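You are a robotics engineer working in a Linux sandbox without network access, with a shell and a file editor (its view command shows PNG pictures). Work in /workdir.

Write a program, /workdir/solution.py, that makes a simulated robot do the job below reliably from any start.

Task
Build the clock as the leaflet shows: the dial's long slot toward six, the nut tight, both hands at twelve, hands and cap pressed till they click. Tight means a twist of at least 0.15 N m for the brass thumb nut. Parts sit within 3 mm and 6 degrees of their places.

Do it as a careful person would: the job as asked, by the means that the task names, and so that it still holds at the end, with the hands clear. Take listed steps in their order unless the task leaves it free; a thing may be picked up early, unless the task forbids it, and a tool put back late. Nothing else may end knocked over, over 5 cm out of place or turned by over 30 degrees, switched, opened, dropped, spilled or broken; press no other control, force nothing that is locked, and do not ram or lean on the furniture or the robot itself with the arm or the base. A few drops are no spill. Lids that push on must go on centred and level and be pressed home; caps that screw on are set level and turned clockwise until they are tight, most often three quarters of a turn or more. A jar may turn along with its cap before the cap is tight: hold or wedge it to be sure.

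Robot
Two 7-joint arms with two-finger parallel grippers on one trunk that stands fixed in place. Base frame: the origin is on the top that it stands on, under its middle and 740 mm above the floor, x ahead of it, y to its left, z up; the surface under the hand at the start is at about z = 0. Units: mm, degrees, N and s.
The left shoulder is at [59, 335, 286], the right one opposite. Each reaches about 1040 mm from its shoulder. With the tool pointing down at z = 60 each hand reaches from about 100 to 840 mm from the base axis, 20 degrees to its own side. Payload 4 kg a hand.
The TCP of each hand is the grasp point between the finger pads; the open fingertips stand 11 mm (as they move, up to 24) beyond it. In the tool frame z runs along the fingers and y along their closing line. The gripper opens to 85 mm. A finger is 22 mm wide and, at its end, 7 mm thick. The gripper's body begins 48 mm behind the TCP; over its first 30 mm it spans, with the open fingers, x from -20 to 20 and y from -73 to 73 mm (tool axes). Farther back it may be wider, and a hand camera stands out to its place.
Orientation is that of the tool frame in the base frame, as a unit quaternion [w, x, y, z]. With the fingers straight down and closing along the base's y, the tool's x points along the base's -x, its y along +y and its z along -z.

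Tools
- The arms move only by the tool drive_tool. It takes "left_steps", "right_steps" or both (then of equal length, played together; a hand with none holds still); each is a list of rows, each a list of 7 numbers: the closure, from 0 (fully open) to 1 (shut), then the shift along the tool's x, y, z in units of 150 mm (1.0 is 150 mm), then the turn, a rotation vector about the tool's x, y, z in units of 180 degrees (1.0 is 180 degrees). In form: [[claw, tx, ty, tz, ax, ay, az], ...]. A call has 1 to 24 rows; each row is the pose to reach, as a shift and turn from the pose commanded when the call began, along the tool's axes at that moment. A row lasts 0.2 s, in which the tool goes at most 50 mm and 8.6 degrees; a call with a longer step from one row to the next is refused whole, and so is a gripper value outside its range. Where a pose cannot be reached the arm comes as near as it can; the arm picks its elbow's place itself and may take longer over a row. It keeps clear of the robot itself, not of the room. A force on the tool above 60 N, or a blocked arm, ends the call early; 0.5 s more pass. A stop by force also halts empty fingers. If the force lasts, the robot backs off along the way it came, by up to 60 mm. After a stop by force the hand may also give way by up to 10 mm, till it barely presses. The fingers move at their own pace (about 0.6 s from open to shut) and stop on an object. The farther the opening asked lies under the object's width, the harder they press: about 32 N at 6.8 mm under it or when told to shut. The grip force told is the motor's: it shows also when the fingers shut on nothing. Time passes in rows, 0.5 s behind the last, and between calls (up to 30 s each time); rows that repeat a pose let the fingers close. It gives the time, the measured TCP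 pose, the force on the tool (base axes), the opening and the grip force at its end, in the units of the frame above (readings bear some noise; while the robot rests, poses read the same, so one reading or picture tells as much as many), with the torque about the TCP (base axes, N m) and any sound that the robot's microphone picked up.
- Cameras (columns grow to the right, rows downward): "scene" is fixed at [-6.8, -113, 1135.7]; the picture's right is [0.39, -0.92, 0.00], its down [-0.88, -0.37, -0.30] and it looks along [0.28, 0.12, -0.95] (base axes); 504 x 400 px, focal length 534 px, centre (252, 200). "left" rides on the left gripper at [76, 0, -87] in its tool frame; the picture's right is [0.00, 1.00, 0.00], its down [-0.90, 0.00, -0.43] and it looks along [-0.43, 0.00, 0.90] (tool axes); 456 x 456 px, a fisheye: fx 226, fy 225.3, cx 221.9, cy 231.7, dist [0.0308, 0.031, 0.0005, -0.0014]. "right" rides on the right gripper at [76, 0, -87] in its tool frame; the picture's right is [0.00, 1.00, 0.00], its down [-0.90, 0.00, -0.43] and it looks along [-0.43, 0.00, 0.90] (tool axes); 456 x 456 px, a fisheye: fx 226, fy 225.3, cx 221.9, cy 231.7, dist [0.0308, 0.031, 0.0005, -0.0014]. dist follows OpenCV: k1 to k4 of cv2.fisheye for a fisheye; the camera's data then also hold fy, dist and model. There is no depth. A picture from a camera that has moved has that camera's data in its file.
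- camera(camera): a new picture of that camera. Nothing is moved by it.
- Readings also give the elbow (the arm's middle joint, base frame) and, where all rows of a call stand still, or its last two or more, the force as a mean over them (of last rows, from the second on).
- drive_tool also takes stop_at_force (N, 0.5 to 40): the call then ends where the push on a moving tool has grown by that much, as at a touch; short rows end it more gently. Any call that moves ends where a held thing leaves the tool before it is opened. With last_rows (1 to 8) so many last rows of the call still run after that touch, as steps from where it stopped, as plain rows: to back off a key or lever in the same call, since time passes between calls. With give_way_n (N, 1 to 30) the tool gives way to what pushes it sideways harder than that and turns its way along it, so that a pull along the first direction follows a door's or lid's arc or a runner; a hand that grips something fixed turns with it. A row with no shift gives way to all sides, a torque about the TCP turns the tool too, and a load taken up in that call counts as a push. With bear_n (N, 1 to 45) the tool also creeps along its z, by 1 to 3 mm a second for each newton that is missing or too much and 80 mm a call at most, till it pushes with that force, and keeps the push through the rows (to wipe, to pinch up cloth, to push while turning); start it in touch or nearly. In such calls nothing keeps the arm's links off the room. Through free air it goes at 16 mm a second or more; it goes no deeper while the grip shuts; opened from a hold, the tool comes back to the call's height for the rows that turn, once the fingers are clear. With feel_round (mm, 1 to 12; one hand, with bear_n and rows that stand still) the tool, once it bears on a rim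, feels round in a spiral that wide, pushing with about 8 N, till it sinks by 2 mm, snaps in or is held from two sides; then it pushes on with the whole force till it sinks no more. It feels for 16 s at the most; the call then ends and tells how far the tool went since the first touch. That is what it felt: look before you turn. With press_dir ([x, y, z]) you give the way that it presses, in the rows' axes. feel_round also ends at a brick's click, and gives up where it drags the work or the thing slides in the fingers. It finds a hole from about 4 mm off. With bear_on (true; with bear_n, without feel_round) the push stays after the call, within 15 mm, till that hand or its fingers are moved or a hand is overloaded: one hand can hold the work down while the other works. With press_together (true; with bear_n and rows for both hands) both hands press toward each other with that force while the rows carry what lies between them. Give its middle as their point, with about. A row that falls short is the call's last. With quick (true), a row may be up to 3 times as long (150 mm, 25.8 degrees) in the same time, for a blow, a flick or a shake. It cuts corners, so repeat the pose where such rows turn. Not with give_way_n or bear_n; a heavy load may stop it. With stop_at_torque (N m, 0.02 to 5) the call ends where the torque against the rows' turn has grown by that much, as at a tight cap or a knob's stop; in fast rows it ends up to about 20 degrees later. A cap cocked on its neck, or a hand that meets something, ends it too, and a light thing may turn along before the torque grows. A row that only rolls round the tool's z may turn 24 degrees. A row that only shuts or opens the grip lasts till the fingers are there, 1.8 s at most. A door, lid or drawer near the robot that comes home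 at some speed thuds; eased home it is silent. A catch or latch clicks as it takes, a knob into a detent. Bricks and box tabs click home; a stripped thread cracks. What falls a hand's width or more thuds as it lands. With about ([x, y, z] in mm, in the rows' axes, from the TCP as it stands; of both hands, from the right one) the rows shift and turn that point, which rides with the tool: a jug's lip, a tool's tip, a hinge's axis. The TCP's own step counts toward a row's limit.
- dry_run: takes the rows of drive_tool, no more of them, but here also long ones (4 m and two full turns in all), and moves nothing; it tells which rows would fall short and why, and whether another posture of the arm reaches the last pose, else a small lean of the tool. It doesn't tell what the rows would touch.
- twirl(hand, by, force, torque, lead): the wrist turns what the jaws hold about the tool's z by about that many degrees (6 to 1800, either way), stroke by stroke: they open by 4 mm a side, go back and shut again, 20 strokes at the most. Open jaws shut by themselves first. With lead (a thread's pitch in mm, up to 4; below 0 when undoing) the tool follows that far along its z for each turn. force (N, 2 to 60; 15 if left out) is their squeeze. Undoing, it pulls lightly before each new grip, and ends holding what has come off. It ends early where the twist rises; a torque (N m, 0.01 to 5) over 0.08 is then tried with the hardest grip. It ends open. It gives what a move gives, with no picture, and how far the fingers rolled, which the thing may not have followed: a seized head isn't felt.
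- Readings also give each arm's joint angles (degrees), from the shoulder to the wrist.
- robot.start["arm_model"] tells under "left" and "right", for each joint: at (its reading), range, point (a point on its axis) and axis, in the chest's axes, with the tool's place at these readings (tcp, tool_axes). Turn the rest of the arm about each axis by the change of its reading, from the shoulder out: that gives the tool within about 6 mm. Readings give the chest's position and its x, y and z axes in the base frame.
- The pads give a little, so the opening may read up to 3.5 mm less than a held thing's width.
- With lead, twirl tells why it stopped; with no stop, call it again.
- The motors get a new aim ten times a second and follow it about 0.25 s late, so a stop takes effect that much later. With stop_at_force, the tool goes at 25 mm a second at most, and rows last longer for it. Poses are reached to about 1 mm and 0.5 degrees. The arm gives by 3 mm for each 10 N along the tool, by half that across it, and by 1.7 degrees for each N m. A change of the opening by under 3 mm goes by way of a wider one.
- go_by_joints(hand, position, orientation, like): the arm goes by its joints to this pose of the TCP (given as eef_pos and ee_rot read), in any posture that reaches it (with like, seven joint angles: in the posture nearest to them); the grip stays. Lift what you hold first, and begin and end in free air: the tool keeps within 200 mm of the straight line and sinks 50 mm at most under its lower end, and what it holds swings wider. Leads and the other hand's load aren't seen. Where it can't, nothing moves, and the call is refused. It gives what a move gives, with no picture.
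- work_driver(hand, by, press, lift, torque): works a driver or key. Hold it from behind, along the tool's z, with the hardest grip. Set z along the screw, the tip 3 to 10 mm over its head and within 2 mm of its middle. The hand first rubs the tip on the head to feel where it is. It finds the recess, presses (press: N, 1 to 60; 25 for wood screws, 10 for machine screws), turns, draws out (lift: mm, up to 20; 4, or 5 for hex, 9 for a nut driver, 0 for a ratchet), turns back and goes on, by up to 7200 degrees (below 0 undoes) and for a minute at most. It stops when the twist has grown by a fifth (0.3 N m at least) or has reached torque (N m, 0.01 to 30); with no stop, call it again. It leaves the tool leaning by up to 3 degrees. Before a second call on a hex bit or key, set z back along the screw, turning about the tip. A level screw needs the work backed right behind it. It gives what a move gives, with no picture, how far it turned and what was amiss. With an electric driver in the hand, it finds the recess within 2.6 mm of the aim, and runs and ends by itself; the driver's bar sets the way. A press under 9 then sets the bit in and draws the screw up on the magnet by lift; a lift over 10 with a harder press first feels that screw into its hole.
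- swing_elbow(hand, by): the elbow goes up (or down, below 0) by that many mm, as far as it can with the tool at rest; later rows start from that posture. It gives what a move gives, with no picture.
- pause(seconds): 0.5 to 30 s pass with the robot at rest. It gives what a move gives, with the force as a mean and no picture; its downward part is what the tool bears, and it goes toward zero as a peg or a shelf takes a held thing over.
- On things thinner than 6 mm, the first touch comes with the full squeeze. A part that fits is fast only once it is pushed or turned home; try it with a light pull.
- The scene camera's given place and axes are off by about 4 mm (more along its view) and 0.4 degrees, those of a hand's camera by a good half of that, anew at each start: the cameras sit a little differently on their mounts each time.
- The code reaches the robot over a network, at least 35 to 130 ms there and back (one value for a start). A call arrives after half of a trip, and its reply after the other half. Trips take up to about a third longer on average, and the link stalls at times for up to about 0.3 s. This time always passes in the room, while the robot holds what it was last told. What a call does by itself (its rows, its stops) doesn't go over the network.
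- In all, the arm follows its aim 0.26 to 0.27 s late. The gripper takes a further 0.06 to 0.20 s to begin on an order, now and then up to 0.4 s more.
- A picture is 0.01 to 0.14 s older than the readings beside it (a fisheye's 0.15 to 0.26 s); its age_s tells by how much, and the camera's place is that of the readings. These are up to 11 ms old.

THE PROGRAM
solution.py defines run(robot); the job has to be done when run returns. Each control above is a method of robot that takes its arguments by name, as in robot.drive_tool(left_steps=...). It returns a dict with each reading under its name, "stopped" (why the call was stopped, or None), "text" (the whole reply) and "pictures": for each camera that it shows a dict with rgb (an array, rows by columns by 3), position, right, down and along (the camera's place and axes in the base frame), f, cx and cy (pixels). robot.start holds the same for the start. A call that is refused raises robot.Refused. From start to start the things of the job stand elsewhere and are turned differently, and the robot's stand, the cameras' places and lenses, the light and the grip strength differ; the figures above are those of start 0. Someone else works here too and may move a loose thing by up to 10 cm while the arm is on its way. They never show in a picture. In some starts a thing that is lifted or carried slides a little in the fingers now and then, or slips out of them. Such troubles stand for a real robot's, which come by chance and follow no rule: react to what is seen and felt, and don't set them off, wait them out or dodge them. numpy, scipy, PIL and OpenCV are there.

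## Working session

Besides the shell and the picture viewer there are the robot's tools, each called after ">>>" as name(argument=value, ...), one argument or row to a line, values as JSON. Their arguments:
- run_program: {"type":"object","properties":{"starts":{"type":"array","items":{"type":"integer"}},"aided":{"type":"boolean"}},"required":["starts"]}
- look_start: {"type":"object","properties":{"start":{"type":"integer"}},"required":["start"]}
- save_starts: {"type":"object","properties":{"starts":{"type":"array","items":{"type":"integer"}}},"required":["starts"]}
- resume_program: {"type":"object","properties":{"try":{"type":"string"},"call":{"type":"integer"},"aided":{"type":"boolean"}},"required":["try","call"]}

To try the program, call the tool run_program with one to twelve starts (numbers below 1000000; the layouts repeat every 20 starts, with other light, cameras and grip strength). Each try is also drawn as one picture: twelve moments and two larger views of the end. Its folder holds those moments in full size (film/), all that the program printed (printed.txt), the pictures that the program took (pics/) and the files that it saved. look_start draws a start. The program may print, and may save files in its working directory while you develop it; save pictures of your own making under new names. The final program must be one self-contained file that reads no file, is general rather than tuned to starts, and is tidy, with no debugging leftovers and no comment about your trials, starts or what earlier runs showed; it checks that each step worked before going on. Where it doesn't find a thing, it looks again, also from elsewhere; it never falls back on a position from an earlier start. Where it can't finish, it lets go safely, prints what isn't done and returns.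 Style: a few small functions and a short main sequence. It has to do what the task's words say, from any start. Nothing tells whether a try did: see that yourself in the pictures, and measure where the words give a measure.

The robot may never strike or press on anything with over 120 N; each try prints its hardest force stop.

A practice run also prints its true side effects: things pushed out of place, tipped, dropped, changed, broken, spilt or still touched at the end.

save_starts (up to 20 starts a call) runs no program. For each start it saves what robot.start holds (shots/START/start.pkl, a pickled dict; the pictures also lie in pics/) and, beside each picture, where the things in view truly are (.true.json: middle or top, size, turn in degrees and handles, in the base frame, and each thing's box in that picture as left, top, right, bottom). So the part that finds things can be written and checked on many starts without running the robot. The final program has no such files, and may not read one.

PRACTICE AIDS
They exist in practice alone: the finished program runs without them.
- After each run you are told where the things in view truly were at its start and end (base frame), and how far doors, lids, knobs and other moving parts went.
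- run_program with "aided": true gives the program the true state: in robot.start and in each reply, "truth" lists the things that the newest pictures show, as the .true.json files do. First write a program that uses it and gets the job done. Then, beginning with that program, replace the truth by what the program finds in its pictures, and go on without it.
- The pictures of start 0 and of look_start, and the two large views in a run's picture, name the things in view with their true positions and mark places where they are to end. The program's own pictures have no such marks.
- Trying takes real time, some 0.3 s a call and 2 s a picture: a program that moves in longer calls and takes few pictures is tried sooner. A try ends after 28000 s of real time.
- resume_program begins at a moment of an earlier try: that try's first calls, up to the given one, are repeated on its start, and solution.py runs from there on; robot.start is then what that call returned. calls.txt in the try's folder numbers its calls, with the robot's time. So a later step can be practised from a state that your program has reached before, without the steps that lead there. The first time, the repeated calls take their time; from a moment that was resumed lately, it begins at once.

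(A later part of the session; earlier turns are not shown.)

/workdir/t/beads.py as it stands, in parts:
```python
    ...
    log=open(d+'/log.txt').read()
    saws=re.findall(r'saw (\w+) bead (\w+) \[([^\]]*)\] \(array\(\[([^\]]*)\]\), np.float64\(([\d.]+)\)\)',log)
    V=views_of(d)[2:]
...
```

>>> run_program(
  starts=[0,6,16,7],
  aided=true,
)

```text
start 0: the program ran to its end; ended at 327 s after 165 calls; force stops 0; side effects: none; picture: runs/068_start0/film.png
truly, at the start (base frame, mm): oak clock back middle [266.0, -74.0, 33.0], turned -98.0 degrees; orange glass bead middle [374.0, 392.0, 10.0], turned -69.0 degrees; green glass bead middle [417.0, 334.0, 10.0], turned 152.0 degrees; green glass bead middle [120.0, 146.0, 10.0], turned 112.0 degrees; blue glass bead middle [445.0, 139.0, 19.0], turned -90.0 degrees; green glass bead middle [209.0, 229.0, 10.0], turned 162.0 degrees; green glass bead middle [486.0, 57.0, 10.0], turned 160.0 degrees; blue glass bead middle [387.0, 271.0, 19.0], turned -90.0 degrees; green glass bead middle [208.0, 138.0, 10.0], turned 48.0 degrees; green glass bead middle [307.0, 329.0, 10.0], turned -13.0 degrees; blue glass bead middle [193.0, 288.0, 10.0], turned 42.0 degrees; green glass bead middle [247.0, 332.0, 10.0], turned 88.0 degrees; green glass bead middle [288.0, 391.0, 10.0], turned 4.0 degrees; sand dollar dial middle [413.0, -395.0, 38.0], turned -90.0 degrees; brass thumb nut middle [429.0, -253.0, 17.0], turned 113.0 degrees; short hour hand middle [363.0, -539.0, 3.0], turned 39.0 degrees
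truly, at the end (base frame, mm): oak clock back middle [266.0, -74.0, 33.0], turned -98.0 degrees; orange glass bead middle [374.0, 392.0, 10.0], turned -69.0 degrees; green glass bead middle [417.0, 334.0, 10.0], turned 152.0 degrees; green glass bead middle [120.0, 146.0, 10.0], turned 112.0 degrees; blue glass bead middle [445.0, 139.0, 19.0], turned -90.0 degrees; green glass bead middle [209.0, 229.0, 10.0], turned 162.0 degrees; green glass bead middle [486.0, 57.0, 10.0], turned 160.0 degrees; blue glass bead middle [387.0, 271.0, 19.0], turned -90.0 degrees; green glass bead middle [208.0, 138.0, 10.0], turned 48.0 degrees; green glass bead middle [307.0, 329.0, 10.0], turned -13.0 degrees; blue glass bead middle [193.0, 288.0, 10.0], turned 42.0 degrees; green glass bead middle [247.0, 332.0, 10.0], turned 88.0 degrees; green glass bead middle [288.0, 391.0, 10.0], turned 4.0 degrees; sand dollar dial middle [254.0, -73.0, 36.0], turned -74.0 degrees; brass thumb nut middle [429.0, -253.0, 17.0], turned 113.0 degrees; short hour hand middle [363.0, -539.0, 3.0], turned 39.0 degrees
drop 0.69 [([302.0, -171.0, 24.0], 0), ([358.0, -366.0, 22.0], 0)] 167.9
drop 0.99 [([254.0, -73.0, 36.0], 0)] 269.2
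dial on 326.7

start 6: the program ran to its end; ended at 735 s after 323 calls; force stops 0; side effects: clock works is still touched; picture: runs/068_start6/film.png
truly, at the start (base frame, mm): oak clock back middle [264.0, -130.0, 33.0], turned -90.0 degrees; orange glass bead middle [97.0, 171.0, 10.0], turned 165.0 degrees; green glass bead middle [347.0, 292.0, 10.0], turned 4.0 degrees; green glass bead middle [88.0, 222.0, 10.0], turned -158.0 degrees; blue glass bead middle [310.0, 25.0, 10.0], turned 37.0 degrees; green glass bead middle [76.0, 52.0, 10.0], turned -1.0 degrees; green glass bead middle [82.0, 102.0, 10.0], turned 142.0 degrees; blue glass bead middle [125.0, 127.0, 10.0], turned -165.0 degrees; green glass bead middle [169.0, 298.0, 10.0], turned 178.0 degrees; green glass bead middle [172.0, 222.0, 19.0], turned 104.0 degrees; blue glass bead middle [93.0, -144.0, 10.0], turned 79.0 degrees; green glass bead middle [-27.0, 224.0, 10.0], turned -145.0 degrees; green glass bead middle [396.0, 152.0, 10.0], turned -177.0 degrees; sand dollar dial middle [313.0, -445.0, 38.0], turned -90.0 degrees; brass thumb nut middle [369.0, -288.0, 11.0], turned 69.0 degrees; short hour hand middle [134.0, -567.0, 3.0], turned -139.0 degrees
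truly, at the end (base frame, mm): oak clock back middle [264.0, -130.0, 33.0], turned -90.0 degrees; orange glass bead middle [97.0, 171.0, 10.0], turned 165.0 degrees; green glass bead middle [347.0, 292.0, 10.0], turned 4.0 degrees; green glass bead middle [88.0, 222.0, 10.0], turned -158.0 degrees; blue glass bead middle [310.0, 25.0, 10.0], turned 37.0 degrees; green glass bead middle [76.0, 52.0, 10.0], turned -1.0 degrees; green glass bead middle [82.0, 102.0, 10.0], turned 142.0 degrees; blue glass bead middle [125.0, 127.0, 10.0], turned -165.0 degrees; green glass bead middle [169.0, 298.0, 10.0], turned 178.0 degrees; green glass bead middle [172.0, 222.0, 19.0], turned 104.0 degrees; blue glass bead middle [93.0, -144.0, 10.0], turned 79.0 degrees; green glass bead middle [-27.0, 224.0, 10.0], turned -145.0 degrees; green glass bead middle [396.0, 152.0, 10.0], turned -177.0 degrees; sand dollar dial middle [255.0, -449.0, 18.0], turned -75.0 degrees; brass thumb nut middle [369.0, -288.0, 5.0], turned 75.0 degrees; short hour hand middle [134.0, -626.0, 3.0], turned -100.0 degrees
drop 0.92 [([257.0, -156.0, 56.0], 26)] 165.1
drop 0.32 [([298.0, -344.0, 47.0], 18), ([258.0, -415.0, 22.0], 0)] 282.9
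Trouble: the hands had no room beside the dial [cpu 48]
Trouble: the hands had no room beside the dial [cpu 62]
Trouble: the hands had no room beside the dial [cpu 77]
Trouble: the fingers met something beside the dial [cpu 90]
Trouble: the fingers met something beside the dial [cpu 103]
GAVE UP

start 16: the program ran to its end; ended at 1286 s after 636 calls; force stops 0; side effects: none; picture: runs/068_start16/film.png
truly, at the start (base frame, mm): oak clock back middle [364.0, -30.0, 33.0], turned -90.0 degrees; orange glass bead middle [418.0, 428.0, 10.0], turned 21.0 degrees; green glass bead middle [187.0, 381.0, 10.0], turned -20.0 degrees; green glass bead middle [199.0, 124.0, 10.0], turned 166.0 degrees; blue glass bead middle [326.0, 129.0, 10.0], turned -156.0 degrees; green glass bead middle [161.0, 224.0, 10.0], turned 164.0 degrees; green glass bead middle [256.0, 141.0, 10.0], turned 155.0 degrees; blue glass bead middle [190.0, 325.0, 10.0], turned 68.0 degrees; green glass bead middle [122.0, 179.0, 10.0], turned 101.0 degrees; green glass bead middle [447.0, 190.0, 19.0], turned -39.0 degrees; blue glass bead middle [365.0, 388.0, 10.0], turned -106.0 degrees; green glass bead middle [154.0, 55.0, 10.0], turned 99.0 degrees; green glass bead middle [470.0, 129.0, 10.0], turned -176.0 degrees; sand dollar dial middle [413.0, -345.0, 38.0], turned -90.0 degrees; brass thumb nut middle [425.0, -206.0, 17.0], turned 101.0 degrees; short hour hand middle [231.0, -412.0, 15.0], turned -149.0 degrees
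truly, at the end (base frame, mm): oak clock back middle [364.0, -30.0, 33.0], turned -90.0 degrees; orange glass bead middle [418.0, 428.0, 10.0], turned 21.0 degrees; green glass bead middle [187.0, 381.0, 10.0], turned -20.0 degrees; green glass bead middle [199.0, 124.0, 10.0], turned 166.0 degrees; blue glass bead middle [326.0, 129.0, 10.0], turned -156.0 degrees; green glass bead middle [161.0, 224.0, 10.0], turned 164.0 degrees; green glass bead middle [256.0, 141.0, 10.0], turned 155.0 degrees; blue glass bead middle [190.0, 325.0, 10.0], turned 68.0 degrees; green glass bead middle [122.0, 179.0, 10.0], turned 101.0 degrees; green glass bead middle [447.0, 190.0, 19.0], turned -39.0 degrees; blue glass bead middle [365.0, 388.0, 10.0], turned -106.0 degrees; green glass bead middle [154.0, 55.0, 10.0], turned 99.0 degrees; green glass bead middle [470.0, 129.0, 10.0], turned -176.0 degrees; sand dollar dial middle [351.0, -31.0, 36.0], turned -91.0 degrees; brass thumb nut middle [425.0, -206.0, 17.0], turned 101.0 degrees; short hour hand middle [231.0, -412.0, 15.0], turned -149.0 degrees
Trouble: the back is not seen well. [cpu 7]
drop 0.82 [([366.0, -102.0, 42.0], 18)] 243.2
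Trouble: the fingers met something beside the dial [cpu 39]
Trouble: the fingers met something beside the dial [cpu 52]
Trouble: the fingers met something beside the dial [cpu 66]
Trouble: the fingers met something beside the dial [cpu 79]
drop 0.52 [([381.0, -182.0, 24.0], 1)] 675.9
drop 0.22 [([395.0, -276.0, 32.0], 14)] 808.9
Trouble: the dial slipped from the hands [cpu 117]
Trouble: the fingers met something beside the dial [cpu 131]
Trouble: the fingers met something beside the dial [cpu 144]
Trouble: the fingers met something beside the dial [cpu 158]
dial on 1285.6

start 7: the program ran to its end; ended at 616 s after 285 calls; force stops 0; side effects: none; picture: runs/068_start7/film.png
truly, at the start (base frame, mm): oak clock back middle [364.0, -180.0, 33.0], turned -90.0 degrees; orange glass bead middle [399.0, 226.0, 10.0], turned -86.0 degrees; green glass bead middle [494.0, 242.0, 10.0], turned -143.0 degrees; green glass bead middle [453.0, 278.0, 10.0], turned 84.0 degrees; blue glass bead middle [202.0, -20.0, 10.0], turned -146.0 degrees; green glass bead middle [183.0, -169.0, 10.0], turned -50.0 degrees; green glass bead middle [309.0, -32.0, 10.0], turned -99.0 degrees; blue glass bead middle [254.0, 214.0, 10.0], turned -176.0 degrees; green glass bead middle [245.0, -21.0, 10.0], turned -105.0 degrees; green glass bead middle [188.0, 58.0, 10.0], turned 102.0 degrees; blue glass bead middle [362.0, 289.0, 10.0], turned 75.0 degrees; green glass bead middle [286.0, 252.0, 10.0], turned -129.0 degrees; green glass bead middle [183.0, -85.0, 10.0], turned 84.0 degrees; sand dollar dial middle [413.0, -495.0, 38.0], turned -90.0 degrees; brass thumb nut middle [472.0, -376.0, 17.0], turned -45.0 degrees; short hour hand middle [308.0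, -595.0, 15.0], turned 180.0 degrees
truly, at the end (base frame, mm): oak clock back middle [355.0, -163.0, 33.0], turned -90.0 degrees; orange glass bead middle [399.0, 226.0, 10.0], turned -86.0 degrees; green glass bead middle [494.0, 242.0, 10.0], turned -143.0 degrees; blue glass bead middle [202.0, -20.0, 10.0], turned -146.0 degrees; green glass bead middle [183.0, -169.0, 10.0], turned -50.0 degrees; green glass bead middle [309.0, -32.0, 10.0], turned -99.0 degrees; blue glass bead middle [254.0, 214.0, 10.0], turned -176.0 degrees; green glass bead middle [245.0, -21.0, 10.0], turned -105.0 degrees; green glass bead middle [188.0, 58.0, 10.0], turned 102.0 degrees; blue glass bead middle [362.0, 289.0, 10.0], turned 75.0 degrees; green glass bead middle [286.0, 252.0, 10.0], turned -129.0 degrees; green glass bead middle [183.0, -85.0, 10.0], turned 84.0 degrees; sand dollar dial middle [384.0, -250.0, 24.0], turned 109.0 degrees; brass thumb nut middle [469.0, -372.0, 17.0], turned -44.0 degrees; short hour hand middle [310.0, -595.0, 15.0], turned -179.0 degrees; long minute hand middle [333.0, -346.0, 16.0], turned -166.0 degrees
drop 0.25 [([395.0, -413.0, 28.0], 11)] 170.0
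Trouble: the hands had no room beside the dial [cpu 35]
Trouble: the hands had no room beside the dial [cpu 47]
Trouble: the dial slipped from the hands [cpu 60]
Trouble: the hands had no room beside the dial [cpu 73]
Trouble: the dial slipped from the hands [cpu 85]
GAVE UP
```

```bash
cd /workdir; for s in 6 16 7; do echo "--- $s"; sed -E 's/np.float64//g; s/array//g; s/ +/ /g; s/the force on the tool.*//' runs/068_start$s/log.txt | grep -v -E '^ (spot|back)' | awk '/closing/{c=$0; n++; next} n{print " (" n ")" c; n=0} /squeeze/{q=q " " $2; next} q{print " sq" q; q=""} {print}' | cut -c1-130; done
```

```text
--- 6
 cal right [0.26, -0.54, 1.9, -0.59, -0.06, -0.01] [ 252.3 -130. ] 0.2 0.98 0.48
 cal left [1.66, 1.65, -2.46, -0.41, -0.02, -0.0] [ 251.2 -129.8] -0.2 0.93 0.55
 dial [ 314.5 -444.5 35.8] 0.3 0.7 0.73
 cradle [([105., 18., 13.]), ([285., 18., 13.])] 20
 (8) closing -3.4 11.7 [-1.7 5.6 0.9] [ 0.9 -5.8 0.8]
 sq 11.8 10.9 12.3 10.3 12.3 12.8 9.4 9.4 11.5
== drop 0.92 [([257.0, -156.0, 56.0], 26)]
 dial [ 256.4 -155.3 53.7] 15.3 26.7 0.88
 cradle [([155., 22., 12.]), ([355., 0., 6.])] 0
 (8) closing -3.4 11.3 [-5.4 2.2 0.8] [ 5.1 -1.7 -1.5]
 sq 9.0 11.5 10.7 11.4 11.7 12.1 12.2 11.2 11.3 10.6 11.9
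== drop 0.32 [([298.0, -344.0, 47.0], 18), ([258.0, -415.0, 22.0], 0)]
 dial [ 293.8 -329.1 15.4] 8.3 2.1 0.78
 shove left [-47.6 -27.5 0. ] [-0.3 -0.1 0.1] [0.6 0.2 0. ]
Trouble: the hands had no room beside the dial
 dial [ 254.2 -353.9 15.6] 15.2 2.6 0.88
 shove left [ 0. -55. 0.] [ 0.3 -0.7 0.4] [1.6 0.6 3.4]
Trouble: the hands had no room beside the dial
 dial [ 255.9 -401.3 15.3] 15.5 2.8 0.88
 shove left [ 0. -55. 0.] [ 0.2 -0.6 0.5] [0.8 0.3 1. ]
Trouble: the hands had no room beside the dial
 dial [ 256.2 -448.8 15.7] 15.7 2.8 0.86
 cradle [([80., 15., 7.]), ([260. , 0. , -0.8])] 40
 ~ drive_tool None stopped in row 6 (right hand): 
Trouble: the fingers met something beside the dial
 dial [ 256. -448.6 15.5] 15.6 3.0 0.9
 cradle [([90., 22., 7.]), ([275. , 0. , -0.8])] 20
 ~ drive_tool None stopped in row 4 (right hand): 
Trouble: the fingers met something beside the dial
--- 16
 cal right [0.77, 0.77, 1.42, -0.47, 0.01, -0.0] [349.9 -29.4] 0.3 0.71 0.48
 cal right [1.91, 0.06, 1.12, -0.61, -0.24, -0.02] [349.9 -29.2] 0.2 0.68 0.6
 cal right [0.82, 1.18, 1.42, -0.35, -0.03, -0.0] [350.2 -29.3] -0.1 0.71 0.48
Trouble: the back is not seen well.
 cal right [1.57, 0.16, 1.32, -0.6, -0.19, -0.02] [350.5 -29.4] 0.8 0.77 0.59
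 cal left [-1.36, 1.85, 1.66, -0.37, 0.17, 0.02] [351.1 -30.1] 0.2 0.74 0.41
 dial [ 412.1 -344. 36.1] 0.5 0.3 0.85
 cradle [([105., 18., 13.]), ([285., 18., 13.])] -0.36770517948383485
 (10) closing -4.8 12.6 [-2.9 6.4 0.9] [ 1.7 -5.4 -0.6]
 sq 12.5 13.8 11.8 12.1 11.0 14.2 11.8 10.9 11.2
== drop 0.82 [([366.0, -102.0, 42.0], 18)]
 dial [ 365.8 -105.4 27. ] 4.3 6.5 0.85
 cradle [([95., 0., 12.]), ([290., 22., 7.])] -4.106168186411281
 ~ drive_tool None stopped in row 9 (right hand): 
Trouble: the fingers met something beside the dial
 dial [ 366.3 -105.5 27.2] 4.0 6.4 0.78
 cradle [([105., 0., 6.]), ([290., 22., 7.])] -3.887427800779875
 ~ drive_tool None stopped in row 9 (right hand): 
Trouble: the fingers met something beside the dial
 dial [ 366.2 -105.3 27.3] 4.2 6.7 0.86
 cradle [([100., 0., 12.]), ([290., 22., 7.])] -4.08460174391638
 ~ drive_tool None stopped in row 9 (right hand): 
Trouble: the fingers met something beside the dial
 dial [ 366. -105.5 26.6] 4.0 6.2 0.83
 cradle [([100., 0., 6.]), ([290., 22., 7.])] -3.82931699090787
 ~ drive_tool None stopped in row 9 (right hand): 
Trouble: the fingers met something beside the dial
 dial [ 366.6 -105.6 27.2] 4.2 6.4 0.7
 cradle [([190., 0., 6.]), ([370., 0., 6.])] -4.069180750939381
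 (9) closing -4.1 11.6 [-6.4 0.1 0.7] [ 5.5 -0.6 -0.5]
 sq 9.7 10.4 12.0 11.8 11.7 13.8 10.8 10.6
== drop 0.52 [([381.0, -182.0, 24.0], 1)]
 dial [ 380.6 -180.9 20.5] -2.7 1.1 0.91
 cradle [([95. , 0. , -0.8]), ([275., 0., 6.])] 2.964865251854036
 (10) closing -4.8 12.8 [-0.6 6.1 0.5] [-0.1 -6.7 1.2]
 sq 10.7 12.9 13.5 12.8 11.1 11.9 11.6 11.9 12.7 11.9
== drop 0.22 [([395.0, -276.0, 32.0], 14)]
 dial [ 394.8 -274.8 29.2] 4.0 14.0 0.91
 cradle [([185. , 0. , -0.8]), ([365., 15., 7.])] -3.816694885950966
 (10) closing -4.8 12.8 [-6.8 1.4 1.3] [ 6.3 -0.6 0.1]
 sq 11.7 10.9 14.3 11.5 -0.7
Trouble: the dial slipped from the hands
 dial [ 383.4 -267.5 26.3] 2.7 12.0 0.8
 cradle [([170., 0., 6.]), ([355., 15., 7.])] -2.5128428848302633
 ~ drive_tool None stopped in row 13 (left hand): 
Trouble: the fingers met something beside the dial
 dial [ 383.6 -267.7 26.1] 2.6 12.2 0.86
 cradle [([175., 0., 6.]), ([355., 15., 7.])] -2.439994676866519
 ~ drive_tool None stopped in row 13 (left hand): 
Trouble: the fingers met something beside the dial
 dial [ 383.3 -267.1 26. ] 2.7 12.6 0.7
 cradle [([170., 0., 6.]), ([360., 15., 7.])] -2.505733305079019
 ~ drive_tool None stopped in row 12 (left hand): 
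Trouble: the fingers met something beside the dial
 dial [ 382.7 -267.9 25.8] 2.4 12.0 0.87
 cradle [([185. , 0. , -0.8]), ([370., 15., 7.])] -2.2710172973764884
 (9) closing -4.1 12.1 [-6.5 0.6 -0.2] [ 5.9 -1.2 -0.3]
 sq 8.7 9.1 10.3 10.5 12.0 10.7 12.3 11.9 11.4
 held dial [-0.9 0.6 -0.7] [ 0.5 -1.9 -1. ] 0.24
 lower [0. 0.] 0.0 (([-3.5, 2.7]), ([-6.3, 3.9, 0.7])) (([ 2.9, -1.4]), ([ 4.6, -0.8, -0.4]))
 dial [350.3 -30.4 34.4] -1.1 0.7 0.77
--- 7
 cal right [-1.62, 0.51, 5.5, -0.29, -0.15, -0.01] [ 350.4 -178.7] 0.0 0.86 0.47
 cal left [0.34, 2.56, -1.05, -0.1, -0.12, -0.01] [ 350.8 -179.9] -0.6 0.97 0.41
 dial [ 412.9 -493.1 36. ] 0.2 0.5 0.81
 cradle [([105., 22., 12.]), ([285., 18., 13.])] -0.762624269380467
 (9) closing -4.1 12.5 [-1.9 5.5 0.3] [ 1.3 -6.6 -0.6]
 sq 15.0 11.5 9.7 9.8 12.0 13.8 10.0 9.9 13.9 15.4 12.3 11.1 9.7
== drop 0.25 [([395.0, -413.0, 28.0], 11)]
 dial [ 395.2 -411.6 25.7] -1.2 11.6 0.89
 shove right [-42.1 35.4 0. ] [ 0.2 -0.7 1. ] [ 0.4 0.1 -0.2]
Trouble: the hands had no room beside the dial
 dial [ 392.2 -406.3 24.5] -3.5 11.8 0.83
 shove right [-42.1 35.4 0. ] [ 0.3 -0.2 0.1] [ 0. -0.2 0.1]
Trouble: the hands had no room beside the dial
 dial [ 382.6 -393.7 22.6] -6.8 10.8 0.81
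 cradle [([185. , 0. , -0.8]), ([380., 0., 6.])] 6.1865939896352415
 (11) closing -5.5 13.5 [-6.3 -0.1 0.2] [ 7.2 1. -0.7]
 sq 11.3 14.6 12.7 20.1 19.1 0.2
Trouble: the dial slipped from the hands
 dial [ 395.2 -270.7 17.1] 18.6 0.5 0.58
 ~ drive_tool None stopped in row 20 (right hand): 
 ~ drive_tool None stopped in row 11 (right hand): 
 shove right [-27.5 47.6 0. ] [ 15.5 -25.9 6.7] [-0.8 0.2 3.6]
Trouble: the hands had no room beside the dial
 dial [ 385.7 -251.3 19.2] 18.0 2.7 0.53
 cradle [([120. , 0. , -0.8]), ([310., 0., 2.])] 0
 (9) closing -4.1 12.5 [-3.6 5.7 2.8] [ 2.6 -5. -1.2]
 sq 0.7
Trouble: the dial slipped from the hands
```

```bash
cd /workdir && ls && wc -l src/* && cat build.py
```

```text
base0.py
build.py
data
dd.py
dv.py
ed.py
fin.sh
kin0.py
lg.sh
lib.py
lib0.py
mont.py
parts_px.py
pics
runs
shots
solution.py
src
src_old_0045
src_old_0340
src_old_1600
src_old_1800
src_old_2000
src_old_2100
src_old_2300
start0
t
tab.py
v
   182 src/a_geo.py
   164 src/b_arm.py
   235 src/c_plan.py
   108 src/d_see.py
   204 src/e_parts.py
   142 src/f_back.py
   238 src/g_bench.py
   367 src/h_handle.py
   248 src/i_steps.py
   316 src/j_main.py
  2204 total
import sys,glob,re
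src=''.join(open(f).read() for f in sorted(glob.glob('src/*.py')))
open('lib.py','w').write(src)
if sys.argv[1:]==['final']: src=''.join(l for l in src.splitlines(True) if '# DEBUG' not in l)
else:
    for f in sys.argv[1:]: src+='\n\n'+open(f).read()
open('solution.py','w').write(src)
```

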